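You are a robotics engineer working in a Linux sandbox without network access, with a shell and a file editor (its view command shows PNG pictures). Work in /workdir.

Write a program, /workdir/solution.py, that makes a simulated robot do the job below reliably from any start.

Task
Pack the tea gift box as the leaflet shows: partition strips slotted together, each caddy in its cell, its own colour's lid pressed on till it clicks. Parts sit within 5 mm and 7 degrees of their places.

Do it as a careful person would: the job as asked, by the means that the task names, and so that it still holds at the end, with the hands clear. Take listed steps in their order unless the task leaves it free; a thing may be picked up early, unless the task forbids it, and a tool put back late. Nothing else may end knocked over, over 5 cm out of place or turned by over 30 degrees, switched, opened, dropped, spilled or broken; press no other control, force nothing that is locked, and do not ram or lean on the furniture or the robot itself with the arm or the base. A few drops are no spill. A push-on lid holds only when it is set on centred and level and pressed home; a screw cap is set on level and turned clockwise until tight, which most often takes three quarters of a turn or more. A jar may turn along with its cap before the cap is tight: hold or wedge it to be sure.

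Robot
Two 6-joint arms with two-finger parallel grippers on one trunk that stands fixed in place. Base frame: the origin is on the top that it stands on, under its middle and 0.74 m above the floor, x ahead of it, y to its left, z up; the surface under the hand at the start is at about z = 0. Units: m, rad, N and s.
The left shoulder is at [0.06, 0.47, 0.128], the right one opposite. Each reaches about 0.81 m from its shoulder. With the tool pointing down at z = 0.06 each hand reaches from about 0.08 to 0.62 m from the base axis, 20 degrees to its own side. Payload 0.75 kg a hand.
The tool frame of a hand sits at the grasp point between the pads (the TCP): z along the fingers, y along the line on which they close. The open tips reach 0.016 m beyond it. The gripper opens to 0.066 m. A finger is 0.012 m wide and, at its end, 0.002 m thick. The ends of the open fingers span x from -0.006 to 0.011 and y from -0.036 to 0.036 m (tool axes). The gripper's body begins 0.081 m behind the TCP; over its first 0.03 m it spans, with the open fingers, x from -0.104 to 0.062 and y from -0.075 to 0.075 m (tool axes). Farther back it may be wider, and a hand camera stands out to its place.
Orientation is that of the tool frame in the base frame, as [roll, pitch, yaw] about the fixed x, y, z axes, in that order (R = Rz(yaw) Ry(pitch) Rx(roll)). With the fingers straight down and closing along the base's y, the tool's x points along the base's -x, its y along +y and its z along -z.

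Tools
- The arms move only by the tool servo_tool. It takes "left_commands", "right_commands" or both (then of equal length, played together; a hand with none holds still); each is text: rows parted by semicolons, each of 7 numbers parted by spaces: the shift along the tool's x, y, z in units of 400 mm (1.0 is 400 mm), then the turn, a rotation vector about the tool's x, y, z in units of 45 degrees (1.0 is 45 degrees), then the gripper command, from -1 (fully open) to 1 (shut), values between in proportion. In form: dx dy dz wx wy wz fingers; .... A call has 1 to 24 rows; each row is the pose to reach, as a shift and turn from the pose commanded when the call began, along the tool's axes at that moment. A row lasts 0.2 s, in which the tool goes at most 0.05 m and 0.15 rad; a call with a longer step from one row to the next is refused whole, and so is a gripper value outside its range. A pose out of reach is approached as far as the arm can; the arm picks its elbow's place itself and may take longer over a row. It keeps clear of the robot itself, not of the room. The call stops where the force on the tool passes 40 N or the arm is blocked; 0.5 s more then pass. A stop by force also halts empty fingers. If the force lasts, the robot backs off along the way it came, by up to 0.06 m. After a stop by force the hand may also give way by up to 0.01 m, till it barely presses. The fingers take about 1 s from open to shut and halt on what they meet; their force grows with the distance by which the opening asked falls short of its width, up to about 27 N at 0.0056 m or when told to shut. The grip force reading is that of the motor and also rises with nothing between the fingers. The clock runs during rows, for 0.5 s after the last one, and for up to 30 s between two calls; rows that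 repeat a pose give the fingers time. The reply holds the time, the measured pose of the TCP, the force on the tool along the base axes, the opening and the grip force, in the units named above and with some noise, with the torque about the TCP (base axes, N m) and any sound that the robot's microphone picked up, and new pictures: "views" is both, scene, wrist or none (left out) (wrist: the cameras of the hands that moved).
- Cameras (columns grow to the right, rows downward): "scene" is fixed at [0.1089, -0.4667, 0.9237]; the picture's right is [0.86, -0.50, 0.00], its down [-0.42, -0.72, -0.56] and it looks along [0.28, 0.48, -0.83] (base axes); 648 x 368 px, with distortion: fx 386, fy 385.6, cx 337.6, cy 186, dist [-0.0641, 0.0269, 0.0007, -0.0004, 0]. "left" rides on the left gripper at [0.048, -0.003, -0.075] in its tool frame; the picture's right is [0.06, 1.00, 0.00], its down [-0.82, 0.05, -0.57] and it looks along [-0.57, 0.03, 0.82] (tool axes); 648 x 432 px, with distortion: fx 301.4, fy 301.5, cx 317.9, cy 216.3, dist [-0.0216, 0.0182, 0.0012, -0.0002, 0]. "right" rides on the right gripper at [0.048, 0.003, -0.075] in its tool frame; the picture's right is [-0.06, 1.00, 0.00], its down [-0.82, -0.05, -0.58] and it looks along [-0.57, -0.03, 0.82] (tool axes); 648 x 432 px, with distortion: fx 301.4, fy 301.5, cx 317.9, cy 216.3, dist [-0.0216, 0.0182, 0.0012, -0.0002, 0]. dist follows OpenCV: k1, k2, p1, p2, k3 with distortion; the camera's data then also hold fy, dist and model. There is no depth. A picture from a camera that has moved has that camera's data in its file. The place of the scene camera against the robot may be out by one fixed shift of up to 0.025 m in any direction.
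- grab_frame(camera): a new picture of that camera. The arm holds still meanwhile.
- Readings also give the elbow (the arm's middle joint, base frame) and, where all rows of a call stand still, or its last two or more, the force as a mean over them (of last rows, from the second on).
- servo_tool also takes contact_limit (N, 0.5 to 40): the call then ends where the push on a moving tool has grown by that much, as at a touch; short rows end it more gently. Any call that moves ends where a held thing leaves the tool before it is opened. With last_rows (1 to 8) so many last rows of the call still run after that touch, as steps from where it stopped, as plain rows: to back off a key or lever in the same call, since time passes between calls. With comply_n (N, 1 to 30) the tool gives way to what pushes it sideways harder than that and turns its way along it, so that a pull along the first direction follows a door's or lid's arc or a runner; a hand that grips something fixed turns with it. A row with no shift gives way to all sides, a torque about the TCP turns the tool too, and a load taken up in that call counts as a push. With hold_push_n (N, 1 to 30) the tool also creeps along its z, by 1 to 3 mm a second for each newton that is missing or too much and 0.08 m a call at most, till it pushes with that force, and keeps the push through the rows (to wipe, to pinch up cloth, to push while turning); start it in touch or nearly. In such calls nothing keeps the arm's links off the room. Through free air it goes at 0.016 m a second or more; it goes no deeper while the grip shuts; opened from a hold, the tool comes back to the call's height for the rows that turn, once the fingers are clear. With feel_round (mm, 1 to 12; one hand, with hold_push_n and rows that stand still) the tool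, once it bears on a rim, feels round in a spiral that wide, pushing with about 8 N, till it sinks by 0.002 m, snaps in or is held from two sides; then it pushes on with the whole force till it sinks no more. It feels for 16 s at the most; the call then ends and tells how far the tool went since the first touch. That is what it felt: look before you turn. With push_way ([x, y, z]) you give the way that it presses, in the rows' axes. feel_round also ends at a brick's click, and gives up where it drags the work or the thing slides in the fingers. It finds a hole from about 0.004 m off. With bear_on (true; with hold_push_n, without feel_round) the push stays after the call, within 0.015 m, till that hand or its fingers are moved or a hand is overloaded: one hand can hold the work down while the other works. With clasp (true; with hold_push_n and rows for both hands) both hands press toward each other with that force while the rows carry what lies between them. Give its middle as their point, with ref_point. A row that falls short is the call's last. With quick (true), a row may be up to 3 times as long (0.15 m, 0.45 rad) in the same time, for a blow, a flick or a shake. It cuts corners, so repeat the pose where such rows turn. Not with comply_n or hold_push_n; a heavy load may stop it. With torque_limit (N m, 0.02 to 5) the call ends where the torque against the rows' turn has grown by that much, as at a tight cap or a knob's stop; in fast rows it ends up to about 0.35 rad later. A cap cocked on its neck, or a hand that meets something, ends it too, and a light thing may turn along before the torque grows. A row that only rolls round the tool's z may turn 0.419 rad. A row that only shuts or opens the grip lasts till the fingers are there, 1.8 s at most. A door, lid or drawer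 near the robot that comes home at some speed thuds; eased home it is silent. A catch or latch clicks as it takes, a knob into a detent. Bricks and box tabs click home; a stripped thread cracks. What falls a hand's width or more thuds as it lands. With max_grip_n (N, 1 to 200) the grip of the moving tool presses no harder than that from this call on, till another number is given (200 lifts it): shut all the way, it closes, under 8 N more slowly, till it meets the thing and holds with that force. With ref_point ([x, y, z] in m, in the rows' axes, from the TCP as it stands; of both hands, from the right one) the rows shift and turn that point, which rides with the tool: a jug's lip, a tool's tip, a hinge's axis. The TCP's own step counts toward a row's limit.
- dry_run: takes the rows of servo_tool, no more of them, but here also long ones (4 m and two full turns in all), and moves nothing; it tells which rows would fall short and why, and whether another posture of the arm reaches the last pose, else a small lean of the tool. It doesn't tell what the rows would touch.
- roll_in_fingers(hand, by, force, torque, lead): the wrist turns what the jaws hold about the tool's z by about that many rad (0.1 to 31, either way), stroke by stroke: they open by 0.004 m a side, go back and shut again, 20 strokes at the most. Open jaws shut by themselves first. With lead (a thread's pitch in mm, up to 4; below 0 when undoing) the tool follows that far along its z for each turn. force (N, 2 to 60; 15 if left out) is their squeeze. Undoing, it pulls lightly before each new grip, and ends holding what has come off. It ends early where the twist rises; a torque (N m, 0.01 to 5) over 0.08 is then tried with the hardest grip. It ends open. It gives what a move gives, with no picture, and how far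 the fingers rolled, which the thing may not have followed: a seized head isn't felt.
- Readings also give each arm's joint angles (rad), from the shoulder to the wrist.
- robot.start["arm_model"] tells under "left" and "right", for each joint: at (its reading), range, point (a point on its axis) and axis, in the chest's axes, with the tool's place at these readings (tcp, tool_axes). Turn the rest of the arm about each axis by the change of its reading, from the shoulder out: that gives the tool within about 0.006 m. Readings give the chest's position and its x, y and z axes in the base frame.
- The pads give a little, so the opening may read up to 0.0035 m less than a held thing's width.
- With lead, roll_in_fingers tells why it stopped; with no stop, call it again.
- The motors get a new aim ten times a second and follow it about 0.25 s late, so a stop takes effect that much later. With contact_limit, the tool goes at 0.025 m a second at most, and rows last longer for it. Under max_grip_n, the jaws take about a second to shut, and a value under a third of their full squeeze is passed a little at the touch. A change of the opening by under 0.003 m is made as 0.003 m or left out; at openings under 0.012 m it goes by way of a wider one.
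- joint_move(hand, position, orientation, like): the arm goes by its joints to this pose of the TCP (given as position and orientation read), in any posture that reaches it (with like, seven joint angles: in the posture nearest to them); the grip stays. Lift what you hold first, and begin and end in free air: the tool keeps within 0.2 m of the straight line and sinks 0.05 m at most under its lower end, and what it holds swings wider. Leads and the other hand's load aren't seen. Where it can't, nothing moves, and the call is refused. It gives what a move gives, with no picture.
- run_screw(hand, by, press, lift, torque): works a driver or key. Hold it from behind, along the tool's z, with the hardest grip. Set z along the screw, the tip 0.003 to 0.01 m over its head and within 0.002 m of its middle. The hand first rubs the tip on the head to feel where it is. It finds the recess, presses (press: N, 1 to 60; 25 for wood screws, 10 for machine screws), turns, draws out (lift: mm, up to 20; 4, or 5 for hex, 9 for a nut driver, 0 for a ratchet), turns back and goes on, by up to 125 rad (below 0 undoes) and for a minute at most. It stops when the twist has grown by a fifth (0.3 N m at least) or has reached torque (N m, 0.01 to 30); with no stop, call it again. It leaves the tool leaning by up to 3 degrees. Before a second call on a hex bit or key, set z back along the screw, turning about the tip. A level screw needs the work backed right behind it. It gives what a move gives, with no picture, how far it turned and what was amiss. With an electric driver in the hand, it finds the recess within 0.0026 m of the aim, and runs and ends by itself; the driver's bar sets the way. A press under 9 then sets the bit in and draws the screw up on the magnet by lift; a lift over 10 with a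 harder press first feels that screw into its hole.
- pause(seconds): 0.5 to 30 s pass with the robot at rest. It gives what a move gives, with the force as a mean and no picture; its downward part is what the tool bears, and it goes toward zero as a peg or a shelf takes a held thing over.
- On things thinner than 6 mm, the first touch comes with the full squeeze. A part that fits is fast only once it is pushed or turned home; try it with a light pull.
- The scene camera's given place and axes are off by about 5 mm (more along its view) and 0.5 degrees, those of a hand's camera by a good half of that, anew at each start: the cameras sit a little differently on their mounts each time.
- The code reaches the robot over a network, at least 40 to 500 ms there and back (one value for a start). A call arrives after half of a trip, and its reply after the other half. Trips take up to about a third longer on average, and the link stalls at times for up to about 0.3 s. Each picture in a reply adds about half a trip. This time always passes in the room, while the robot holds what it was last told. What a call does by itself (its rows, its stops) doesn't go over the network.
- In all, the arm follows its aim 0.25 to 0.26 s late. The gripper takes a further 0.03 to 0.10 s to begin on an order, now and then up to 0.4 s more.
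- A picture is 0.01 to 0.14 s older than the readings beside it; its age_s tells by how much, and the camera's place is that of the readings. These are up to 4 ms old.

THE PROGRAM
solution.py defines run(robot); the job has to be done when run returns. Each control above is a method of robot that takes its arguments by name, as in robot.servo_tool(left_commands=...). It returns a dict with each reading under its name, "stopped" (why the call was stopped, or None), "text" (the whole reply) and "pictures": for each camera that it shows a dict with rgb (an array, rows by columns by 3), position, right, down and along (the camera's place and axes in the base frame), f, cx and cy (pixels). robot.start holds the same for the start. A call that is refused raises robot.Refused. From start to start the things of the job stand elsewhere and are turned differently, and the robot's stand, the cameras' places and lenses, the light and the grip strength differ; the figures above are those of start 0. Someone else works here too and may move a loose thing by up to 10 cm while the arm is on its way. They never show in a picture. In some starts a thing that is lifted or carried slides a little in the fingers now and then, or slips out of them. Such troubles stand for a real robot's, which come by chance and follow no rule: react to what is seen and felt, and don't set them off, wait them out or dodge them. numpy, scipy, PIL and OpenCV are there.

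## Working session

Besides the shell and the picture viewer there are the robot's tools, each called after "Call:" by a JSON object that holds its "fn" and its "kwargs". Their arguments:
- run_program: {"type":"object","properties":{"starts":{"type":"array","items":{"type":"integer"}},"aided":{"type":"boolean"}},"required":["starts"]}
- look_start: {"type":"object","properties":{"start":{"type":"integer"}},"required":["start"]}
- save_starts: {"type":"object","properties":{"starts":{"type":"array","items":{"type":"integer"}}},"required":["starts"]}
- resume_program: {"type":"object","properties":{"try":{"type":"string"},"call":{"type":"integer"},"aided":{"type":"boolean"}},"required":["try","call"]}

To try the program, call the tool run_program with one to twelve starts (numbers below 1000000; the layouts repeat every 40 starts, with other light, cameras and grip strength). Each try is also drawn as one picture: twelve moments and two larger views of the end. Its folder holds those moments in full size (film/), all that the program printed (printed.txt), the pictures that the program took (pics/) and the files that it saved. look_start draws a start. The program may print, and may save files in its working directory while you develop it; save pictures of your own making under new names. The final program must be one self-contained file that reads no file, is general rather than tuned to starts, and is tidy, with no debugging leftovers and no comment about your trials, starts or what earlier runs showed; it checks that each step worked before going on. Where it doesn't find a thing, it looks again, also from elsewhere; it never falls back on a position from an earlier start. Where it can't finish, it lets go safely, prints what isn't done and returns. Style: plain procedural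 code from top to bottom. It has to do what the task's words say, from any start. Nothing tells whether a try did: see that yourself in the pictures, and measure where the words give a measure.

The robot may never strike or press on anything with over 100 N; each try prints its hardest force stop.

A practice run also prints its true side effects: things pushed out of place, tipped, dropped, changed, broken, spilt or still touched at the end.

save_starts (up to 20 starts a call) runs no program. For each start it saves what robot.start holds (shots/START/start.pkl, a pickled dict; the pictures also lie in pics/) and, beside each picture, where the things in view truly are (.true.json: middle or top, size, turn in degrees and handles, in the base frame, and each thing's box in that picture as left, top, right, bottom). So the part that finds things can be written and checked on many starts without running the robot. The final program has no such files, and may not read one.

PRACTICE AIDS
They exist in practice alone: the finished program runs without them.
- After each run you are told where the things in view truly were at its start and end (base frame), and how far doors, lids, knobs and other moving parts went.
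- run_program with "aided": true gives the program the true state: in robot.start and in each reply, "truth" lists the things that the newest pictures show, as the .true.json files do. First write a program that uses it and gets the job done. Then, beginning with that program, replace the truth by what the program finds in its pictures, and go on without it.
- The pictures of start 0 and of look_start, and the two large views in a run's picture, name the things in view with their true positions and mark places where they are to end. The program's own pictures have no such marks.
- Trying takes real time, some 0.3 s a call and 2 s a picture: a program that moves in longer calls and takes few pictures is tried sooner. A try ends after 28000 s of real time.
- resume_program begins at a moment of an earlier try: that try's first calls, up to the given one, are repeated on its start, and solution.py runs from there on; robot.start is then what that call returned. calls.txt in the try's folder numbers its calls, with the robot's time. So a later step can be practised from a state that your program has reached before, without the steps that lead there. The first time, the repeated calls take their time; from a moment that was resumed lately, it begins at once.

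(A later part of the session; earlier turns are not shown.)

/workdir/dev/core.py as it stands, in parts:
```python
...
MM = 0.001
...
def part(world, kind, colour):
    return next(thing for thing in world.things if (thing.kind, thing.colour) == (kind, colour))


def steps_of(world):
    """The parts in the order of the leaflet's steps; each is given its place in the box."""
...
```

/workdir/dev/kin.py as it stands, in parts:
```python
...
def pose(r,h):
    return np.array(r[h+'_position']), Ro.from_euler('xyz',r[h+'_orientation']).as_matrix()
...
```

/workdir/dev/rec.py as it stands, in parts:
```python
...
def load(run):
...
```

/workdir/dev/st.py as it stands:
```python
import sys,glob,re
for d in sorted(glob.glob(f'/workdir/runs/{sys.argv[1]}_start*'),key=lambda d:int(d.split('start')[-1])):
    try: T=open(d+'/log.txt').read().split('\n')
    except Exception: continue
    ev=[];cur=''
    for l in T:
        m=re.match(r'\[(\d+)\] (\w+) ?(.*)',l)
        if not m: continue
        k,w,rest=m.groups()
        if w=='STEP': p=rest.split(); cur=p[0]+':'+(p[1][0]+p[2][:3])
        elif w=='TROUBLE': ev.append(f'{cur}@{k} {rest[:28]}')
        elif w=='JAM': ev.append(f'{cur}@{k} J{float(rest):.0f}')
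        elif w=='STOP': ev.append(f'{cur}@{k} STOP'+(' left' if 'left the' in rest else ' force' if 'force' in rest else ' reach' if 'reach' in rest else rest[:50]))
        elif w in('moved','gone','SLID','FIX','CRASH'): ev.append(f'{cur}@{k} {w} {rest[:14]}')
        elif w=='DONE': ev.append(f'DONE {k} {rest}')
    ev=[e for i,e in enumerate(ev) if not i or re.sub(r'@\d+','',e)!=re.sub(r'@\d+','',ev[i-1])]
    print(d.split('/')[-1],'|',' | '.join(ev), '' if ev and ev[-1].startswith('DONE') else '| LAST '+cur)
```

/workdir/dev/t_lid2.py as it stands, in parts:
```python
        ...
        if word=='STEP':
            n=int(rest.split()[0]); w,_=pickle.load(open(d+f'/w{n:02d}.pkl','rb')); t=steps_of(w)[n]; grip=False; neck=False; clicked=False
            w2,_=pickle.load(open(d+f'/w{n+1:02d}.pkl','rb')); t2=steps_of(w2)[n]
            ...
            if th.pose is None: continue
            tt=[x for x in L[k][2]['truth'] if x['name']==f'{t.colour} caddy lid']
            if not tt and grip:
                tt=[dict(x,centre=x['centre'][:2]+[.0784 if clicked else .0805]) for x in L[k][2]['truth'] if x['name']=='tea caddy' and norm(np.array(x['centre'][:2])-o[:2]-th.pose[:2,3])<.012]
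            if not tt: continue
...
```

```bash
cd /workdir/dev; python st.py 026 | grep -o " J[0-9]*" | tr '\n' ' '; python st.py 024 | grep -o " J[0-9]*" | tr '\n' ' '; echo; cat > t_jam.py <<'E'
from off import *
import re,ast
for d in sorted(glob.glob(f'/workdir/runs/{sys.argv[1]}_start*')):
    T=open(d+'/log.txt').read().split('\n')
    if not any('JAM' in l for l in T): continue
    L=rec.load(d); o=np.array([t for t in L[0][2]['truth'] if 'long' in t['name']][0]['centre'])-[0.097,0,0.031]
    for i,l in enumerate(T):
        if ' JAM ' in l:
            st=[x for x in T[:i] if ' STEP ' in x][-1]; n=int(st.split()[2])
            if n<4: continue
            w,_=pickle.load(open(d+f'/w{n:02d}.pkl','rb')); t=steps_of(w)[n]
            print('==',d[-10:],[x for x in T[:i] if ' plan ' in x][-1])
            j=max(k for k in range(i) if ' put ' in T[k]); 
            for x in T[j-2:i+6]:
                if ' box ' not in x: print('  ',re.sub(' +',' ',x)[:130])
            for x in (T[j],[y for y in T[i:] if ' put ' in y][0]):
                k=int(x.split(']')[0][1:]); tr=L[k][2]['truth']
                if t.kind=='lid':
                    a=[y for y in tr if y['name']==f'{t.colour} caddy lid']; c=[y for y in tr if y['name']=='tea caddy' and norm(np.array(y['centre'][:2])-o[:2]-t.place[:2,3])<.012]
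                else: a=[y for y in tr if y['name']=='tea caddy' and y['centre'][2]>.08]; c=[y for y in tr if 'long' in y['name']]
                print('    truth',[((np.array(y['centre'])-o)/MM,y['tilt']) for y in a+c], 'place',t.place[:2,3]/MM,'est caddy',part(w,'caddy',t.colour).pose[:2,3]/MM)
E
python t_jam.py 028
```

```text
 J10  J10  J9  J10  J18  J44  J6  J5  J28  J9  J10  J10  J17  J36  J9  J10  J11  J10  J9  J10  J7  J8  J10  J10  J10  J9  J10 
== _start1006 [231] plan caddy green right (-99,102,76 h60 l10 r0) (29,-79,80 h45 l10 r0)
   [243] grip 114 0.886 0.886 [ 0.2 0.1 0.2 -0.1 0. 0. ] [ 0.2 0.1 0.3 -0.1 0.1 0. ]
   [243] put True [ 0.5 -0.7 0.7 -0. -0. -0.1]
   [248] hover 4 [ 0.6 -0.1 1.7 0.4 -0.1 -0.1] [ 0.4 2. 3.4 0.6 -0.4 -0.1]
   [252] down [ -1. -1.4 -44.1 -0.6 0.2 0.1] 9.8 [-1.7 -3. -6.5]
   [252] JAM 44.1
   [254] grip 114 0.877 0.877 [-0.4 -0.1 0.1 0. -1.4 0. ] [ 0.1 -0.1 -0.1 -0. -1.6 0. ]
   [254] put True [ 0.2 -0.3 0.5 0. -0. -0.1]
   [259] hover 4 [ 0. 0.4 0.4 -0. 0.1 0. ] [-0.1 -0. 1.4 0.1 -0.2 -0. ]
   [263] down [-0.2 1.6 -1. 0.3 0.2 0.3] 4.5 [-1.2 0.1 -1.1]
    truth [(array([ 29., -82., 110.]), 0), (array([ 1.,  1., 35.]), 0)] place [ 27. -81.] est caddy [ 55.23 184.24]
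    truth [(array([ 29., -80., 106.]), 1), (array([ 1.,  0., 35.]), 0)] place [ 27. -81.] est caddy [ 55.23 184.24]
== _start1006 [464] plan caddy purple right (-100,100,76 h60 l20 r-0) (-26,-28,81 h45 l20 r0)
   [478] grip 113 0.805 0.796 [-0.1 0.2 0.4 -0.2 -0.1 0.1] [-0. 0.1 0.5 -0.2 -0.1 0.1]
   [478] put True [-0.2 0.2 0.1 -0. -0.1 -0. ]
   [480] hover 1 [-0.5 0.2 0.5 0.3 -0. -0.2] [-1.7 1.1 0.4 0.2 0. -0.3]
   [483] down [ -0.4 -3.1 -44.4 -0.9 0.2 0.1] 13.7 [-2.4 -2.9 -7.3]
   [483] JAM 44.4
   [485] grip 114 0.833 0.842 [-0.6 0.1 0.2 -0.2 -1.4 0.1] [-0.1 0. -0.1 -0.2 -1.7 0.1]
   [485] put True [-0.2 0.3 0.1 -0. -0. -0. ]
   [487] hover 1 [-0.5 0.2 0. -0. 0.1 0.4] [-0.7 0.6 0.3 -0.1 0.1 0. ]
   [491] down [ 1.2 0.4 0.5 -0.2 0.2 -0.2] 4.7 [ 0.3 0.2 -0.1]
    truth [(array([-25., -30., 109.]), 0), (array([ 1., -2., 35.]), 0)] place [-27. -27.] est caddy [-177.03  282.48]
    truth [(array([-26., -27., 106.]), 1), (array([ 1., -2., 35.]), 0)] place [-27. -27.] est caddy [-177.03  282.48]
== _start1009 [251] plan lid red right (-29,-170,29 h-0 l28 r0) (27,80,94 h60 l28 r-0)
   [264] grip 42 0.976 0.952 [ 0.3 -0. 0.1 -0. -0.1 0. ] [ 0.2 -0. 0.2 -0. -0.2 0. ]
   [264] put True [-0. 0. -0.1 -0. -0. -0. ]
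   [270] hover 5 [ 0.5 -0.2 0.3 -0.2 -0.3 0.1] [ 1.1 0.4 2.9 0.2 -0.4 0. ]
   [274] down [ -1.3 -1. -10.1 -0.8 0.2 0.5] 10.9 [-3.1 -0.2 -8.9]
   [274] JAM 10.1
   [276] grip 42 0.786 0.976 [ 0. 0. -0.2 -0.1 2.4 0. ] [-0.1 0. -0.1 -0.1 2.4 0. ]
   [276] put True [-0. -0.1 -0.5 -0.1 0. -0. ]
   [279] hover 2 [-0.4 0.5 0.8 0. 0.2 -0. ] [ 0.4 0.6 3.6 0.3 -0.2 -0. ]
   [282] down [-1.6 0.4 0.1 -0.1 0.4 0.3] 2.8 [-0.4 0.3 0.1]
    truth [(array([ 26.,  80., 100.]), 0), (array([28., 80., 47.]), 0)] place [27. 81.] est caddy [27.22 80.76]
    truth [(array([ 29.,  80., 103.]), 3), (array([28., 81., 47.]), 0)] place [27. 81.] est caddy [27.22 80.76]
== _start1011 [589] plan lid purple right (55,-170,28 h15 l0 r-0) (-25,-27,92 h45 l-0 r-0)
   [600] grip 43 0.884 0.884 [ 0.1 0. -0.1 0. -0. -0. ] [ 0.1 0. -0.2 0. 0.3 -0. ]
   [600] put True [-0.4 0.3 0.4 -0. -0.1 -0.1]
   [608] hover 7 [ 1.5 -0.3 -0.2 -0. -0.2 -0.2] [ 1. -0.1 2.5 0.2 -0.5 -0.3]
   [612] down [-0. 0.3 -9.8 -0.3 0.1 -0.2] 12 [ 0.2 -1.1 -8.6]
   [612] JAM 9.79
   [614] grip 44 0.886 0.884 [ 0.2 0. 0.2 0. 0.2 -0. ] [ 0.1 0. -0.1 0. 2.1 -0. ]
   [614] put True [-0.2 0.1 0.2 -0. -0. -0.1]
   [616] hover 1 [-0.4 -0.1 -1.1 -0.3 -0.1 0.3] [-1.2 -0.3 -2.7 -0.3 0.1 0.1]
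   [618] down [-0.1 -0.2 -0.9 0.2 0. -0.2] 5.7 [-0.9 -0.1 -2.3]
    truth [(array([-27., -29.,  47.]), 0)] place [-27. -27.] est caddy [-27.04 -29.7 ]
    truth [(array([-27., -30.,  47.]), 0)] place [-27. -27.] est caddy [-27.04 -29.7 ]
== _start1014 [273] plan lid red right (-28,-170,29 h90 l20 r-0) (26,82,94 h60 l20 r-0)
   [286] grip 42 0.833 0.833 [ 0.2 -0. -0.1 0. -0.1 -0. ] [ 0.3 -0. -0.2 -0. -0.2 0. ]
   [286] put True [-0. 0.1 -0.1 -0. -0. -0. ]
   [289] hover 2 [ 0.2 -0.3 1. -0.1 -0.1 -0.4] [ 1.3 0.3 2.9 0.3 -0.2 -0.1]
   [293] down [-0.3 -0.3 -9.9 -0.3 0.2 0.2] 7.4 [-0.7 -0.7 -8.2]
   [293] JAM 9.91
   [295] grip 42 1 1 [-0. 0. 0.3 -0. 0.5 0. ] [-0. 0. -0.2 -0. 2. 0. ]
   [295] put True [ 0.2 -0.1 -0.2 -0. -0. -0. ]
   [297] hover 1 [ 0.4 0.4 1.5 -0. -0.1 -0.1] [-0.4 0.3 3.4 0.3 -0.1 0.2]
   [299] down [ 0.5 0.6 -0.4 -0.1 0.1 -0.2] -2.2 [0.2 0.5 2.3]
    truth [(array([ 26.,  83., 104.]), 0), (array([26., 81., 47.]), 0)] place [27. 81.] est caddy [25.81 81.87]
    truth [(array([26., 81., 99.]), 3), (array([25., 81., 47.]), 0)] place [27. 81.] est caddy [25.81 81.87]
== 28_start27 [358] plan caddy white left (111,267,76 h-15 l0 r-0) (-23,80,80 h-30 l-0 r-0)
   [371] grip 117 1 1 [-0.2 0. 0.2 0.3 0. 0. ] [-0.2 0.2 0.2 0.3 0. 0. ]
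   [371] put True [-0. -0.1 -0.2 -0. -0. -0.1]
   [375] hover 3 [ 0.1 0.1 1.2 -0.2 0. -0.3] [ 0.6 -1.4 3.5 -0.6 -0.3 -0.1]
   [377] down [ 0.2 4. -44.9 1. 0.3 0.2] 12.2 [ 0.6 1.2 -2.1]
   [377] JAM 44.9
   [379] grip 116 1 1 [-0. -0. 0. 0.1 -0. 0. ] [-0. 0. 0. 0.1 -0. 0. ]
   [379] put True [-0.1 -0.2 0.1 -0. -0. -0. ]
   [381] hover 1 [ 0.3 0.2 -0.3 0.2 0. 0.2] [ 0.1 0.2 1.2 -0.1 0.1 -0. ]
   [386] down [ 0.8 1.1 -0.1 0.2 -0.3 -0.2] 4.6 [ 0.7 0.7 -0.2]
    truth [(array([-27.,  80., 108.]), 1), (array([ 0.,  0., 35.]), 0)] place [-27.  81.] est caddy [107.92 268.3 ]
    truth [(array([-26.,  81., 108.]), 0), (array([ 0.,  1., 35.]), 0)] place [-27.  81.] est caddy [107.92 268.3 ]
== 28_start39 [387] plan lid green right (45,-349,28 h30 l0 r0) (29,-78,92 h105 l0 r-0)
   [398] grip 46 0.652 0.652 [-0.1 -0.1 -0.2 0. -0. 0. ] [-0. -0.1 -0.4 0. 0.3 0. ]
   [398] put True [ 0. -0.1 -0.2 0. 0.1 0. ]
   [402] hover 3 [ 0.2 0.6 -0. 0.4 -0. -0. ] [-0.1 2. 2.1 0.4 -0.1 0.1]
   [404] down [-0.5 -3.2 -9.2 -0.4 0.4 -0.1] 11.8 [-1. -0.6 -3.1]
   [404] JAM 9.17
   [406] grip 47 0.638 0.689 [0.5 0. 0.3 0. 0.2 0. ] [ 0.2 0. 0.1 -0. 4.5 0. ]
   [406] put True [0.1 0. 0. 0.1 0. 0.1]
   [408] hover 1 [-0.4 0.4 0.8 -0. -0. 0.1] [-1. 0.4 1.3 -0. -0. 0.2]
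   [413] down [-0.5 -0.2 0.1 -0.1 0.2 0.1] 11.1 [-2.4 0. -2. ]
    truth [(array([ 30., -82., 105.]), 0), (array([ 30., -81.,  47.]), 0)] place [ 27. -81.] est caddy [ 30.21 -81.49]
    truth [(array([ 31., -82., 105.]), 5), (array([ 30., -81.,  47.]), 0)] place [ 27. -81.] est caddy [ 30.21 -81.49]
```

```bash
cd /workdir/dev; ls; cat build.py; wc -l s/*.py; cat s/10_head.py s/20_geom.py
```

```text
__pycache__
ba.py
build.py
cam.py
cfg.json
core.py
core_old.py
e1.py
e2.py
ed.py
errm.py
fin.py
fing.py
fing2.py
kin.py
lg.py
mont.py
mosaic.py
mv.py
off.py
pics.py
plot.py
rec.py
s
s_v17
s_v27
st.py
summ.py
t_arc.py
t_arc2.py
t_arc3.py
t_blk.py
t_blk2.py
t_blk3.py
t_body.py
t_cal.py
t_cov.py
t_dim.py
t_dir.py
t_f.py
t_h.py
t_hold.py
t_jam.py
t_jump.py
t_lag.py
t_lag2.py
t_leaf.py
t_lid.py
t_lid2.py
t_lid3.py
t_load.py
t_loc.py
t_ly.py
t_n.py
t_neck0.py
t_neck1.py
t_neck2.py
t_neck3.py
t_neck4.py
t_neck5.py
t_plan.py
t_pr.py
t_q.py
t_q2.py
t_search.py
t_sg.py
t_shape.py
t_sim.py
t_slip.py
t_stiff.py
t_str.py
t_str2.py
t_str3.py
t_str4.py
t_tr.py
viz.py
x_desc.py
x_dev.py
x_dry.py
x_fing.py
x_move.py
x_press.py
x_ramp.py
x_survey.py
import glob,sys
def src(): return ''.join(open(f).read() for f in sorted(glob.glob('/workdir/dev/s/*.py')))
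if __name__=='__main__':
    s=src(); open('/workdir/dev/core.py','w').write(s)
    if len(sys.argv)>1:
        for f in sys.argv[1:]:
            if f!='final': s+='\n\n'+open(f'/workdir/dev/{f}.py').read()
        open('/workdir/solution.py','w').write(s.rstrip()+'\n')
   89 s/10_head.py
  114 s/20_geom.py
  150 s/30_edges.py
  186 s/40_calib.py
  151 s/50_move.py
  362 s/60_things.py
  189 s/70_plan.py
  391 s/80_work.py
   59 s/90_main.py
 1691 total
"""Pack the tea gift box: partition strips, then each row of caddies and their lids.

The arms' readings are off by degrees, so each arm first learns its errors from what its hand camera sees
of the box and the mat. All planning is done in the table frame: its origin lies on the table under the
middle of the box as it was found, x points to the leaflet, y to the left and z up. Poses are 4 x 4 matrices.
"""
from functools import partial
from itertools import product
from types import SimpleNamespace as Record

import cv2
import numpy as np
from numpy.linalg import inv, norm
from scipy.optimize import linear_sum_assignment
from scipy.spatial.transform import Rotation

X, Y, Z = np.eye(3)
MM = 0.001
DEG = np.pi / 180

# The kit.
MAT_LOW, MAT_HIGH = np.array([-0.183, -0.38, 0.0]), np.array([0.127, 0.38, 0.008])
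MAT_TOP = MAT_HIGH[2]
BOX = np.array([0.0555, 0.1134, 0.0427])         # half depth, half length, height of the rim
WALL, LINER, LINER_TOP, FLOOR = 0.0027, 0.0045, 0.0414, 0.0124
PITCH = 0.054                                    # from cell to cell
HALF = {"long strip": np.array([0.002, 0.109, 0.023]), "short strip": np.array([0.002, 0.0515, 0.023]),
        "caddy": np.array([0.0229, 0.0229, 0.035]), "lid": np.array([0.0232, 0.0232, 0.008])}
NECK_RADIUS, NECK_HEIGHT, SEAL_RADIUS = 0.020, 0.0115, 0.0169
HOLDERS = {"long strip": [0.097], "short strip": [-0.090, -0.128, -0.166]}
LID_SEAT = 0.032                                 # from a caddy's middle to that of its lid
LEAFLET_FOOT, LEAFLET_SLOPE, LEAFLET_SIZE = 0.1376, 0.572, (0.42, 0.31)
PLAN_PITCH, PLAN_OFFSET = 0.0335, -0.101         # the leaflet's view from above, and its place from the middle
PAINT = {"red": (160, 44, 42), "orange": (205, 115, 48), "yellow": (195, 168, 36), "green": (55, 125, 56),
         "white": (200, 200, 196), "blue": (48, 86, 170), "purple": (108, 66, 148), "black": (50, 50, 51)}
MAT_PAINT, NECK_PAINT = np.array([78, 89, 96]), np.full(3, 115)

# The robot.
SHOULDER = {"left": np.array([0.06, 0.47, 0.128]), "right": np.array([0.06, -0.47, 0.128])}
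UPPER_ARM, FOREARM, HAND = np.array([0.05955, 0.0, 0.3]), 0.3, 0.1997
JOINT_LOW = np.array([-3.0, -1.75, 0.30, -3.0, 0.15, -3.0])
JOINT_HIGH = np.array([3.0, 1.18, 2.95, 3.0, 2.15, 3.0])
# Points of the hand (tool frame), and how far from the foot of its own arm the robot keeps each of them.
GUARDED = np.array([[0, 0.041, -0.039], [0, -0.041, -0.039], [-0.084, 0, -0.098], [0, 0, 0.01]])
GUARD, ARM_FOOT = np.array([0.151, 0.151, 0.139, 0.127]), np.array([0, 0, -0.106])
ARM_BASE, POST = np.array([0.1, 0.1, 0.02]), np.array([0.05, 0.05, 0.6])      # half sizes
FULL_OPENING, TIP = 0.066, 0.0173
PAD = np.array([0.0035, 0.0, TIP - 0.008])       # the middle of the pads, in the tool frame
FRICTION_LAG = np.array([1.4, 8.3, 6.5, 3.0, 3.5, 3.0]) * MM       # rad by which a joint trails its aim
STIFFNESS = np.array([43, 265, 227, 78, 37, 10])                   # N m per rad
# Spread of an arm's unknown errors: joint zeros, sag under gravity, shoulder's place, hand's pose.
ERROR_SPREAD = np.r_[np.array([3, 1.5, 1.5, 4, 3, 4, 2, 2, 1, 2, 1, 1, 1]) * DEG, 0.03, 0.03, 0.003,
                     np.full(3, 1 * MM), np.full(3, 0.4 * DEG)]
POSE_SPREAD = np.r_[np.full(3, 0.5 * MM), np.full(3, 0.12 * DEG)]  # what these errors leave unexplained

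# Where the left hand takes its pictures (base frame: x, y, z, heading, lean); the right hand's are mirrored.
BOX_STANDS = [(0.33, 0.05, 0.19, 0, -5), (0.21, 0.03, 0.17, 0, 10), (0.36, 0.04, 0.15, -40, 25), (0.38, 0.13, 0.17, -80, 15)]
TABLE_STANDS = [(0.50, 0.40, 0.27, -90, -20), (0.40, 0.45, 0.27, -135, -20), (0.35, 0.40, 0.27, 0, -20),
                (0.45, 0.29, 0.22, 0, -8), (0.35, 0.20, 0.27, 0, -20), (0.28, 0.30, 0.27, 0, -20),
                (0.20, 0.25, 0.27, -135, -20), (0.10, 0.25, 0.27, -90, -20), (0.12, 0.25, 0.27, -45, -20)]
LEAFLET_STANDS = [(0.40, 0.10, 0.24, 0, 15), (0.36, 0.0, 0.22, -15, 25)]
REST_STAND = (0.24, 0.33, 0.22, -38, 0)

# Ways to hold a part: the lean of the fingers (degrees), and how far ahead of and above its middle the pads lie (mm).
GRASPS = {"long strip": [(lean, ahead, 17) for lean in (0, 15, 25) for ahead in (-27, 27)],
          "short strip": [(lean, ahead, 17) for lean in (0, 15, 25) for ahead in (-23, 23)],
          "caddy": [(0, 0, 23), (10, 0, 23), (20, 0, 23.5), (28, 0, 24), (50, 0, 10), (60, 0, 10), (70, 0, 10),
                    *[(way * lean, way * ahead, above) for way in (1, -1) for lean, ahead, above in
                      ((50, 0, 20), (65, -4, 18), (90, -4, 18), (90, 0, 0), (110, 0, 0), (90, -4, -24), (110, -4, -24),
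                       (120, -4, -24), (130, -4, -24), (155, 0, -24))]],
          "lid": [(0, 0, 3), (10, 0, 3.8), (20, 0, 4.3), (28, 0, 4.5)]}
SPREAD_FINGERS = {"long strip": 0.022, "short strip": 0.022, "caddy": 0.058, "lid": 0.058}
ENTRY = {"long strip": 0.030, "short strip": 0.046, "caddy": 0.046, "lid": 0.011}    # first touch, above the place
CARRY_HEIGHT = 0.10                              # of the underside of a part
VIEW_HEIGHT = 0.085                              # of the hand over its grasp, to look at a part

# Colour contrasts across an edge, from outside to inside.
REDDER, WARMER, BRIGHTER = np.array([0.7, -0.7, 0]), np.array([0.7, 0, -0.7]), np.full(3, 0.58)
ANY = np.zeros(3)


class Trouble(Exception):
    """Something went wrong that another try may mend."""


class Hopeless(Exception):
    """A step cannot be finished."""


# ---------------------------------------------------------------- poses and kinematics

def unit(v):
    return v / np.maximum(norm(v, axis=-1, keepdims=True), 1e-12)


def about(axis, angle):
    """Rotation matrices about the x, y or z axis (0, 1, 2)."""
    i, j = (axis + 1) % 3, (axis + 2) % 3
    turn = np.zeros(np.shape(angle) + (3, 3))
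    turn[..., axis, axis] = 1
    turn[..., i, i] = turn[..., j, j] = np.cos(angle)
    turn[..., j, i] = np.sin(angle)
    turn[..., i, j] = -np.sin(angle)
    return turn


def frame(place=np.zeros(3), turn=np.eye(3)):
    pose = np.zeros(np.broadcast_shapes(np.shape(place)[:-1], np.shape(turn)[:-2]) + (4, 4))
    pose[..., :3, :3], pose[..., :3, 3], pose[..., 3, 3] = turn, place, 1
    return pose


def apply(pose, points):
    return points @ np.swapaxes(pose[..., :3, :3], -1, -2) + pose[..., None, :3, 3]


def shifted(pose, by):
    return frame(pose[..., :3, 3] + by, pose[..., :3, :3])


def raised(pose, by):
    return shifted(pose, by * Z)


def nudged(pose, step):
    """The pose shifted by step[:3] and turned about its own origin by the rotation vector step[3:]."""
    return frame(pose[:3, 3] + step[:3], Rotation.from_rotvec(step[3:]).as_matrix() @ pose[:3, :3])


def gap(goal, pose):
    """The step that nudges pose to goal."""
    turn = goal[..., :3, :3] @ np.swapaxes(pose[..., :3, :3], -1, -2)
    rotvec = Rotation.from_matrix(turn.reshape(-1, 3, 3)).as_rotvec().reshape(turn.shape[:-1])
    return np.concatenate([goal[..., :3, 3] - pose[..., :3, 3], rotvec], axis=-1)


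def apart(pose, other):
    """How far two poses of a part differ, by their middles and their z axes."""
    return norm(np.r_[pose[:3, 3] - other[:3, 3], 0.04 * (pose[:3, 2] - other[:3, 2])])


def pointing(place, heading, lean=0.0, roll=0.0):
    """A tool pose with the fingers down, leaning so that they point along the heading."""
    return frame(place, about(2, heading) @ about(1, -lean) @ about(0, roll) @ np.diag([-1.0, 1, -1]))


def forward(q):
    """The tool pose, seen from the shoulder, at these joint angles."""
    upper = about(2, q[..., 0]) @ about(1, q[..., 1])
    fore = upper @ about(1, q[..., 2])
    tool = fore @ about(2, q[..., 3]) @ about(1, q[..., 4]) @ about(2, q[..., 5])
    return frame(upper @ UPPER_ARM + FOREARM * fore[..., 2] + HAND * tool[..., 2], tool)


def inverse(pose, least_bend=0.0):
    """The joint angles, elbow up, for a tool pose seen from the shoulder."""
    x, y, z = np.moveaxis(pose[..., :3, 3] - HAND * pose[..., :3, 2], -1, 0)
    upper, crank = norm(UPPER_ARM), np.arctan2(UPPER_ARM[0], UPPER_ARM[2])
    stretch = (x * x + y * y + z * z - upper ** 2 - FOREARM ** 2) / (2 * upper * FOREARM)
    bend = np.arccos(np.clip(stretch, -1, np.cos(least_bend)))
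    waist = np.arctan2(y, x)
    lift = np.arctan2(np.hypot(x, y), z) - crank - np.arctan2(FOREARM * np.sin(bend), upper + FOREARM * np.cos(bend))
    rest = about(1, -lift - bend - crank) @ about(2, -waist) @ pose[..., :3, :3]
    return np.stack([waist, lift, bend + crank, np.arctan2(rest[..., 1, 2], rest[..., 0, 2]),
                     np.arccos(np.clip(rest[..., 2, 2], -1, 1)), np.arctan2(rest[..., 2, 1], -rest[..., 2, 0])], -1)


def true_pose(errors, q):
    """Where the tool really is, in the table frame, when the motors read q."""
    q = q + 0 * errors[..., :6]
    slope, roll, bend = q[..., 1] + q[..., 2], q[..., 3], q[..., 4]
    upper, fore = np.sin(q[..., 1] + 0.2), np.sin(slope)
    hand = np.cos(slope) * np.cos(roll) * np.sin(bend) + np.sin(slope) * np.cos(bend)
    give = np.moveaxis(errors[..., 6:13], -1, 0) * 0.3
    sag = np.stack([0 * fore, give[0] * upper + give[1] * fore + give[2] * hand, give[3] * fore + give[4] * hand,
                    -give[5] * np.sin(slope) * np.sin(roll) * np.sin(bend),
                    give[6] * (np.cos(slope) * np.sin(bend) + np.sin(slope) * np.cos(roll) * np.cos(bend)),
                    0 * fore], -1)
    askew = about(0, errors[..., 19]) @ about(1, errors[..., 20]) @ about(2, errors[..., 21])
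    return shifted(forward(q + errors[..., :6] + sag), errors[..., 13:16]) @ frame(errors[..., 16:19], askew)


def joints_for(arm, pose):
    """The motor readings at which the tool really has this pose."""
    wanted = inverse(shifted(pose, -arm.errors[13:16]), 0.15)
    q = wanted - arm.errors[:6]
    for _ in range(4):
        miss = wanted - inverse(shifted(true_pose(arm.errors, q), -arm.errors[13:16]))
        q = q + (miss + np.pi) % (2 * np.pi) - np.pi
    return q


def body_room(q):
    """How far the hand is from where the robot would stop it for coming too near its own arm."""
    return (norm(apply(forward(q), GUARDED) - ARM_FOOT, axis=-1) - GUARD).min(-1)


def in_reach(arm, poses):
    q = joints_for(arm, poses)
    exact = norm(true_pose(arm.errors, q)[..., :3, 3] - poses[..., :3, 3], axis=-1) < MM
    return exact & (body_room(q) > 0) & np.all((q > JOINT_LOW) & (q < JOINT_HIGH), axis=-1)
```

```bash
cd /workdir/dev; cat s/30_edges.py s/40_calib.py
```

```text
# ---------------------------------------------------------------- fitting outlines to pictures
# An outline is an array with a row for each edge point: place, tangent, way to the inside, colour contrast.

def project(view, points):
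    """Pixels and depths of points."""
    local = (points - view.camera[:3, 3]) @ view.camera[:3, :3]
    return local[..., :2] / np.maximum(local[..., 2:], MM) * view.focal + view.centre, local[..., 2]


def sample(image, pixels):
    flat = pixels.reshape(len(pixels), -1, 2).astype(np.float32)
    values = cv2.remap(image, flat[..., 0], flat[..., 1], cv2.INTER_LINEAR)
    return values.reshape(pixels.shape[:-1] + image.shape[2:])


def lookup(image, pixels):
    """Nearest pixels of an image; those outside take the border's value."""
    return image[np.clip(pixels[..., 1] + 0.5, 0, image.shape[0] - 1).astype(int),
                 np.clip(pixels[..., 0] + 0.5, 0, image.shape[1] - 1).astype(int)]


def edge_points(points, tangent, inside, contrast):
    return np.concatenate(np.broadcast_arrays(points, tangent, inside, contrast), axis=-1)


def line(start, end, inside, contrast, spacing=0.004):
    start, end = np.asarray(start, float), np.asarray(end, float)
    count = max(int(norm(end - start) / spacing), 2)
    return edge_points(np.linspace(start, end, count + 2)[1:-1], unit(end - start), inside, contrast)


def block_outline(low, high, eye, contrast, spacing=0.004):
    """The silhouette of a block with its sides along the axes."""
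    lines = [np.zeros((0, 12))]
    for i, j, k in ((0, 1, 2), (1, 2, 0), (2, 0, 1)):
        for side_j, side_k in ((-1, -1), (-1, 1), (1, -1), (1, 1)):
            start = np.array(low, float)
            start[j], start[k] = (high if side_j > 0 else low)[j], (high if side_k > 0 else low)[k]
            end = start.copy()
            end[i] = high[i]
            faces_j, faces_k = (eye - start)[j] * side_j > 0, (eye - start)[k] * side_k > 0
            if faces_j != faces_k and high[i] - low[i] > 0.01:
                inside = -side_k * np.eye(3)[k] if faces_j else -side_j * np.eye(3)[j]
                lines.append(line(start, end, inside, contrast, spacing))
    return np.concatenate(lines)


def distance_to(solids, points):
    """Signed distance from points to the nearest of some solids (pose, half sizes, is it round)."""
    nearest = np.full(points.shape[:-1], np.inf)
    for pose, half, is_round in solids:
        local = np.abs((points - pose[:3, 3]) @ pose[:3, :3])
        if is_round:
            out = np.stack([np.hypot(local[..., 0], local[..., 1]) - half[0], local[..., 2] - half[2]], -1)
        else:
            out = local - half
        nearest = np.minimum(nearest, norm(np.maximum(out, 0), axis=-1) + np.minimum(out.max(-1), 0))
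    return nearest


def hidden(solids, eye, points):
    """Which points lie behind one of the solids."""
    behind = np.zeros(points.shape[:-1], bool)
    for pose, half, is_round in solids:
        start = (eye - pose[:3, 3]) @ pose[:3, :3]
        way = (points - eye) @ pose[:3, :3] + 1e-9
        size = half + (MM if is_round else -0.3 * MM)
        ends = np.stack([(-size - start) / way, (size - start) / way])
        enter, leave = ends.min(0).max(-1), ends.max(0).min(-1)
        if is_round:
            speed = (way[..., :2] ** 2).sum(-1)
            middle = -(way[..., :2] @ start[:2]) / speed
            span = np.sqrt(np.maximum(middle ** 2 - (start[:2] @ start[:2] - size[0] ** 2) / speed, 0))
            enter, leave = np.maximum(enter, middle - span), np.minimum(leave, middle + span)
        behind |= (enter < leave) & (enter < 1) & (leave > 0)
    return behind


def find_edges(view, outline, reach, thin=False):
    """Look across the outline, up to reach pixels each way, for its edges (or for thin bright lines).

    Gives the points in sight, their normals in the picture, and the offsets and strengths found.
    """
    pixels, depth = project(view, outline[:, :3])
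    in_sight = (depth > 0.02) & lookup(view.free, pixels)
    outline, pixels = outline[in_sight], pixels[in_sight]
    if not len(outline):
        return outline[:, :3], pixels, np.zeros(0), np.zeros(0)
    along = unit(project(view, outline[:, :3] + 1e-4 * outline[:, 3:6])[0] - pixels)
    inward = project(view, outline[:, :3] + 1e-4 * outline[:, 6:9])[0] - pixels
    normal = along[:, ::-1] * [1, -1]
    normal *= np.where((inward * normal).sum(1) < 0, -1, 1)[:, None]
    offsets = np.arange(-reach - 2.5, reach + 2.6, 0.5)
    spread = np.array([-3, -1.5, 0, 1.5, 3] if thin else [-1.5, 0, 1.5])
    spots = pixels[:, None, None] + normal[:, None, None] * offsets[:, None, None] + along[:, None, None] * spread[:, None]
    profile = sample(view.image, spots).mean(2)
    step = np.minimum(profile[:, 4:-4] - profile[:, :-8], profile[:, 4:-4] - profile[:, 8:]) if thin \
        else profile[:, 6:-2] - profile[:, 2:-6]
    contrast = outline[:, None, 9:]
    strength = np.where(contrast.any(-1), (step * contrast).sum(-1), norm(step, axis=-1))
    offsets = offsets[5:-5]
    before, peak, after = strength[:, :-2], strength[:, 1:-1], strength[:, 2:]
    crest = np.where((peak >= before) & (peak > after), peak, 0)
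    best = np.arange(len(outline)), np.argmax(np.sqrt(np.maximum(crest, 0)) * np.exp(-0.7 * (offsets / reach) ** 2), 1)
    bow = np.minimum(before[best] - 2 * peak[best] + after[best], -1e-6)
    return outline[:, :3], normal, offsets[best[1]] + np.clip(0.25 * (before - after)[best] / bow, -0.5, 0.5), crest[best]


def align(views, outline_of, pose, prior, reaches, solids=(), lines_of=None):
    """Move a pose till the outline that belongs to it lies on the edges in the views.

    outline_of and lines_of give edges and thin lines in the pose's own frame, for an eye in that frame. The
    prior is the inverse covariance of the pose. Gives the pose, what the pictures tell about it (an inverse
    covariance, and the step they alone would add), how many points were in sight and the share that fit.
    """
    first, told, pull, count, fitting = pose, np.zeros((6, 6)), np.zeros(6), 0, 0
    for reach in reaches:
        slopes, misses, count = [np.zeros((0, 6))], [np.zeros(0)], 0
        for view in views:
            eye = view.camera[:3, 3]
            for source, thin in [(outline_of, False)] + [(lines_of, True)] * (lines_of is not None and reach <= 4):
                outline = source((eye - pose[:3, 3]) @ pose[:3, :3])
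                outline[:, :9] = (outline[:, :9].reshape(-1, 3) @ pose[:3, :3].T).reshape(-1, 9)
                outline[:, :3] += pose[:3, 3]
                outline = outline[~hidden(solids, eye, outline[:, :3])]
                points, normal, miss, strength = find_edges(view, outline, reach, thin)
                local = (points - eye) @ view.camera[:3, :3]
                across = normal * view.focal / local[:, 2:]
                slope = np.c_[across, -(across * local[:, :2]).sum(1) / local[:, 2]] @ view.camera[:3, :3].T
                found = strength > (5 if thin else 7)
                slopes.append(np.c_[slope, np.cross(points - pose[:3, 3], slope)][found])
                misses.append(miss[found])
                count += found.sum() if thin else len(points)
        slope, miss = np.concatenate(slopes), np.concatenate(misses)
        step, drift, scale = np.zeros(6), gap(pose, first), reach / 4
        for _ in range(5):
            weight = 1 / (1 + ((miss - slope @ step) / scale) ** 2) / (2.5 * scale) ** 2
            told = slope.T @ (slope * weight[:, None])
            step = np.linalg.solve(told + prior, slope.T @ (weight * miss) - prior @ drift)
        pose, pull = nudged(pose, step), prior @ (drift + step)
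        fitting = np.sum(np.abs(miss - slope @ step) < 1.2)
    return Record(pose=pose, told=told, rest=np.linalg.solve(told + 1e-3 * prior, pull), count=count,
                  share=fitting / max(count, 1))


def loosely(shift, turn):
    """A prior with these spreads."""
    return np.diag(1 / np.r_[np.broadcast_to(shift, 3), np.broadcast_to(turn, 3)] ** 2)


# ---------------------------------------------------------------- calibration

def make_view(arm, reply):
    """The hand's picture without distortion, with the joint angles at which it was taken."""
    picture = reply["pictures"][arm.name]
    focal, centre = np.array([picture["f"], picture.get("fy", picture["f"])]), np.array([picture["cx"], picture["cy"]])
    lens = np.array([[focal[0], 0, centre[0]], [0, focal[1], centre[1]], [0, 0, 1]])
    rgb, bent = np.asarray(picture["rgb"], np.uint8), np.asarray(picture.get("dist", np.zeros(5)), float)
    maps = cv2.initUndistortRectifyMap(lens, bent, None, lens, rgb.shape[1::-1], cv2.CV_32FC1)
    rgb = cv2.remap(rgb.astype(np.float32), *maps, cv2.INTER_LINEAR, borderMode=cv2.BORDER_REPLICATE)
    free = cv2.remap(np.pad(np.ones(np.subtract(rgb.shape[:2], 8), np.uint8), 4), *maps, cv2.INTER_NEAREST) > 0
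    axes = Rotation.from_matrix(np.transpose([picture["right"], picture["down"], picture["along"]])).as_matrix()
    return Record(image=cv2.GaussianBlur(rgb, (0, 0), 0.6), focal=focal, centre=centre,
                  camera=frame(np.asarray(picture["position"]) - SHOULDER[arm.name], axes), read=read_pose(arm, reply),
                  opening=reply[arm.name + "_gripper_width"], free=free, time=reply["time"], gains=arm.gains)


def read_pose(arm, reply):
    """The tool pose as the motors tell it, seen from the shoulder."""
    return frame(np.asarray(reply[arm.name + "_position"]) - SHOULDER[arm.name],
                 Rotation.from_euler("xyz", reply[arm.name + "_orientation"]).as_matrix())


def finger_outline(opening):
    lines = []
    for y in (-opening / 2, opening / 2):
        lines += [line([0.0075, y, 0.0172], [-0.0004, y, 0.0173], -Z, -BRIGHTER, 0.0007),
                  line([-0.0017, y, 0.0168], [-0.0115, y, -0.0425], X, -BRIGHTER, 0.002),
                  line([0.0115, y, -0.030], [0.0154, y, -0.045], X, -BRIGHTER, 0.002)]
    return np.concatenate(lines)


def find_mount(arm, views):
    """Where the camera really sits, from the edges of the open fingers in its pictures."""
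    mounts = np.array([inv(view.read) @ view.camera for view in views])
    arm.nominal_mount = nudged(mounts[0], gap(mounts, mounts[0]).mean(0))
    mean = np.median([view.image for view in views], axis=0)
    view = Record(**{**vars(views[0]), "camera": np.eye(4), "image": 100 * np.log(mean + 20)})
    fit = align([view], lambda eye: edges_in(inv(arm.nominal_mount), finger_outline(view.opening)), np.eye(4),
                loosely(3 * MM, 0.4 * DEG), [25, 15, 10, 6, 4, 3, 3])
    arm.mount = arm.nominal_mount @ inv(fit.pose)


def edges_in(pose, outline):
    """An outline given in a pose's own frame, in the frame around it."""
    return np.c_[apply(pose, outline[:, :3]), outline[:, 3:6] @ pose[:3, :3].T, outline[:, 6:9] @ pose[:3, :3].T,
                 outline[:, 9:]]


def place_view(arm, view):
    """Give a view its pose in the table frame by the arm's errors, and mask the fingers out."""
    if not hasattr(view, "q"):
        view.q = inverse(view.camera @ inv(arm.nominal_mount))
        view.camera = arm.mount
        mask = np.zeros(view.free.shape, np.uint8)
        for side in (-1, 1):
            corners = np.array([[-15, 0, -63], [-1.6, 0, 17.4], [9, 0, 17.5], [9, 3, 17.5], [25, 17, -36],
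                                [27, 100, -36], [20, 100, -66]]) * MM + view.opening / 2 * Y
            cv2.fillPoly(mask, [np.int32(project(view, corners * [1, side, 1])[0])], 1)
        view.free &= cv2.dilate(mask, np.ones((9, 9), np.uint8)) == 0
    view.camera = true_pose(arm.errors, view.q) @ arm.mount


def seen_from(pose, outline_of, eye):
    """The outline of something at a pose, in the frame around it."""
    return edges_in(pose, outline_of((eye - pose[:3, 3]) @ pose[:3, :3]))


def mat_outline(eye):
    return block_outline(MAT_LOW + (MAT_TOP - 1e-4) * Z, MAT_HIGH, eye, -WARMER - 0.5 * BRIGHTER, 0.01)


def box_outline(eye):
    a, b, rim = BOX
    lines = [block_outline([-a, -b, MAT_TOP], BOX, eye, REDDER)]
    for side in (-1, 1):
        x, y = side * (a - WALL), b - WALL - LINER
        if (x - eye[0]) * side > 0:
            lines.append(line([x, -y, FLOOR], [x, y, FLOOR], Z, REDDER))
        else:
            lines.append(line([x, -y, rim], [x, y, rim], side * X, REDDER))
        for end in (-1, 1):
            y = end * (b - WALL)
            lines.append(line([x, y, LINER_TOP], [side * 0.006, y, LINER_TOP], end * Y, REDDER))
    return np.concatenate(lines)


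def grid_lines(eye):
    """The lines printed on the mat, near the eye."""
    x, y = (MAT_LOW + MAT_HIGH)[:2] / 2
    lines = np.concatenate(
        [line([x + k, y - 0.36, MAT_TOP], [x + k, y + 0.36, MAT_TOP], X, BRIGHTER, 0.0099) for k in np.arange(-7, 8) * 0.02]
        + [line([x - 0.14, y + k, MAT_TOP], [x + 0.14, y + k, MAT_TOP], Y, BRIGHTER, 0.0097) for k in np.arange(-18, 19) * 0.02])
    return lines[norm(lines[:, :3] - eye, axis=1) < 0.36]


def box_walls(box):
    a, b, rim = BOX
    half, end = (rim - MAT_TOP) / 2, (WALL + LINER) / 2
    return [wall for side in (-1, 1) for wall in (
        (box @ frame([side * (a - WALL / 2), 0, rim - half]), np.array([WALL / 2, b, half]), False),
        (box @ frame([0, side * (b - end), LINER_TOP - half]), np.array([a, end, half]), False))]


def holder_blocks():
    return [(frame([x, 0, 0.014]), np.array([0.009, 0.05, 0.006]), False) for x in HOLDERS["long strip"]] + \
           [(frame([x, y, 0.014]), np.array([0.009, 0.005, 0.006]), False) for x in HOLDERS["short strip"] for y in (-0.036, 0.036)]


def find_box(view):
    """The pose of the box by its red rim, anywhere in a view; None if it is not there."""
    cell = 2 * MM
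    x, y = np.meshgrid(np.arange(-130, 131) * cell, np.arange(-150, 151) * cell, indexing="ij")
    pixels, _ = project(view, np.stack([x, y, 0 * x + BOX[2]], -1))
    rgb = sample(view.image, pixels)
    red = np.clip(3 * (rgb[..., 0] - rgb[..., 1]) / (rgb[..., 0] + 20) - 0.5, 0, 1) * lookup(view.free, pixels)
    rim = cv2.GaussianBlur(cv2.dilate(red, np.ones((3, 3))), (0, 0), 1)
    best = (-1, None, None)
    for yaw in np.arange(-20, 21, 2) * DEG:
        local = np.abs(np.stack([x, y, 0 * x], -1)[55:-55, 75:-75] @ about(2, yaw))[..., :2] - BOX[:2]
        border, middle = np.abs(local.max(-1) + WALL / 2) < cell * 0.7, local.max(-1) < -0.025
        score = cv2.filter2D(rim, -1, border / border.sum() - middle / middle.sum(), borderType=cv2.BORDER_CONSTANT)
        at = np.unravel_index(np.argmax(score), score.shape)
        best = max(best, (score[at], yaw, np.array([x[at], y[at], 0])), key=lambda found: found[0])
    score, yaw, middle = best
    return frame(middle, about(2, yaw)) if score > 0.3 else None


def centre_on(arm, box):
    """Shift and turn an arm's shoulder so that a box seen at this pose comes to the origin."""
    arm.errors[0] -= np.arctan2(box[1, 0], box[0, 0])
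    arm.errors[13:16] = (arm.errors[13:16] - box[:3, 3]) @ box[:3, :3]
    arm.first_errors = arm.errors.copy()


def pose_slopes(errors, q):
    """How the tool's pose changes with each of the errors: an array (..., 6, errors)."""
    poses = true_pose(errors + np.r_[np.zeros((1, len(errors))), 1e-5 * np.eye(len(errors))], q[..., None, :])
    return np.swapaxes(gap(poses[..., 1:, :, :], poses[..., :1, :, :]), -1, -2) / 1e-5


def register(arm, view, box, solids):
    """Fix a view's pose by the box and the mat, and learn about the arm's errors from it."""
    place_view(arm, view)
    tool = true_pose(arm.errors, view.q)
    slopes = pose_slopes(arm.errors, view.q)
    spread = slopes @ arm.spread @ slopes.T + np.diag(POSE_SPREAD ** 2)
    doubt = 1200 * np.sqrt(np.trace(spread[:3, :3]) / 0.2 ** 2 + np.trace(spread[3:, 3:])) / 2
    reaches = [reach for reach in (24, 16, 12, 9, 6) if reach < doubt * 1.3] + [4, 3, 2]

    def in_sight(source, eye):
        eye = apply(tool, eye[None])[0]
        outline = source(eye)
        return edges_in(inv(tool), outline[~hidden(solids, eye, outline[:, :3])])

    def edges(eye):
        return np.r_[mat_outline(eye), seen_from(box, box_outline, eye)]

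    # The scene is moved about the tool till it fits the picture; the tool is then off by the opposite move.
    fit = align([view], lambda eye: in_sight(edges, eye), tool, inv(spread), reaches,
                lines_of=lambda eye: in_sight(grid_lines, eye))
    if fit.count < 30 or fit.share < 0.45:
        return False
    view.camera = tool @ inv(fit.pose) @ view.camera
    weight = fit.told - fit.told @ np.linalg.solve(np.diag(POSE_SPREAD ** -2) + fit.told, fit.told)
    arm.sightings[view.time] = view.q, nudged(view.camera @ inv(arm.mount), -fit.rest), weight
    learn_errors(arm)
    return True


def learn_errors(arm):
    """Fit the arm's errors to all poses at which its camera has been seen to be."""
    q, seen, weight = map(np.array, zip(*arm.sightings.values()))
    prior = np.diag(ERROR_SPREAD ** -2)
    for _ in range(2):
        miss, slopes = gap(seen, true_pose(arm.errors, q)), pose_slopes(arm.errors, q)
        step = np.zeros(len(prior))
        for round_ in range(3):
            left = miss - slopes @ step
            trust = 1 / (1 + np.einsum("ni,nij,nj->n", left, weight, left) / 15 * (round_ > 0))
            pulled = np.swapaxes(slopes, 1, 2) @ weight * trust[:, None, None]
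            arm.spread = inv(prior + (pulled @ slopes).sum(0))
            step = arm.spread @ (np.einsum("nij,nj->i", pulled, miss) + prior @ (arm.first_errors - arm.errors))
        arm.errors = arm.errors + step
```

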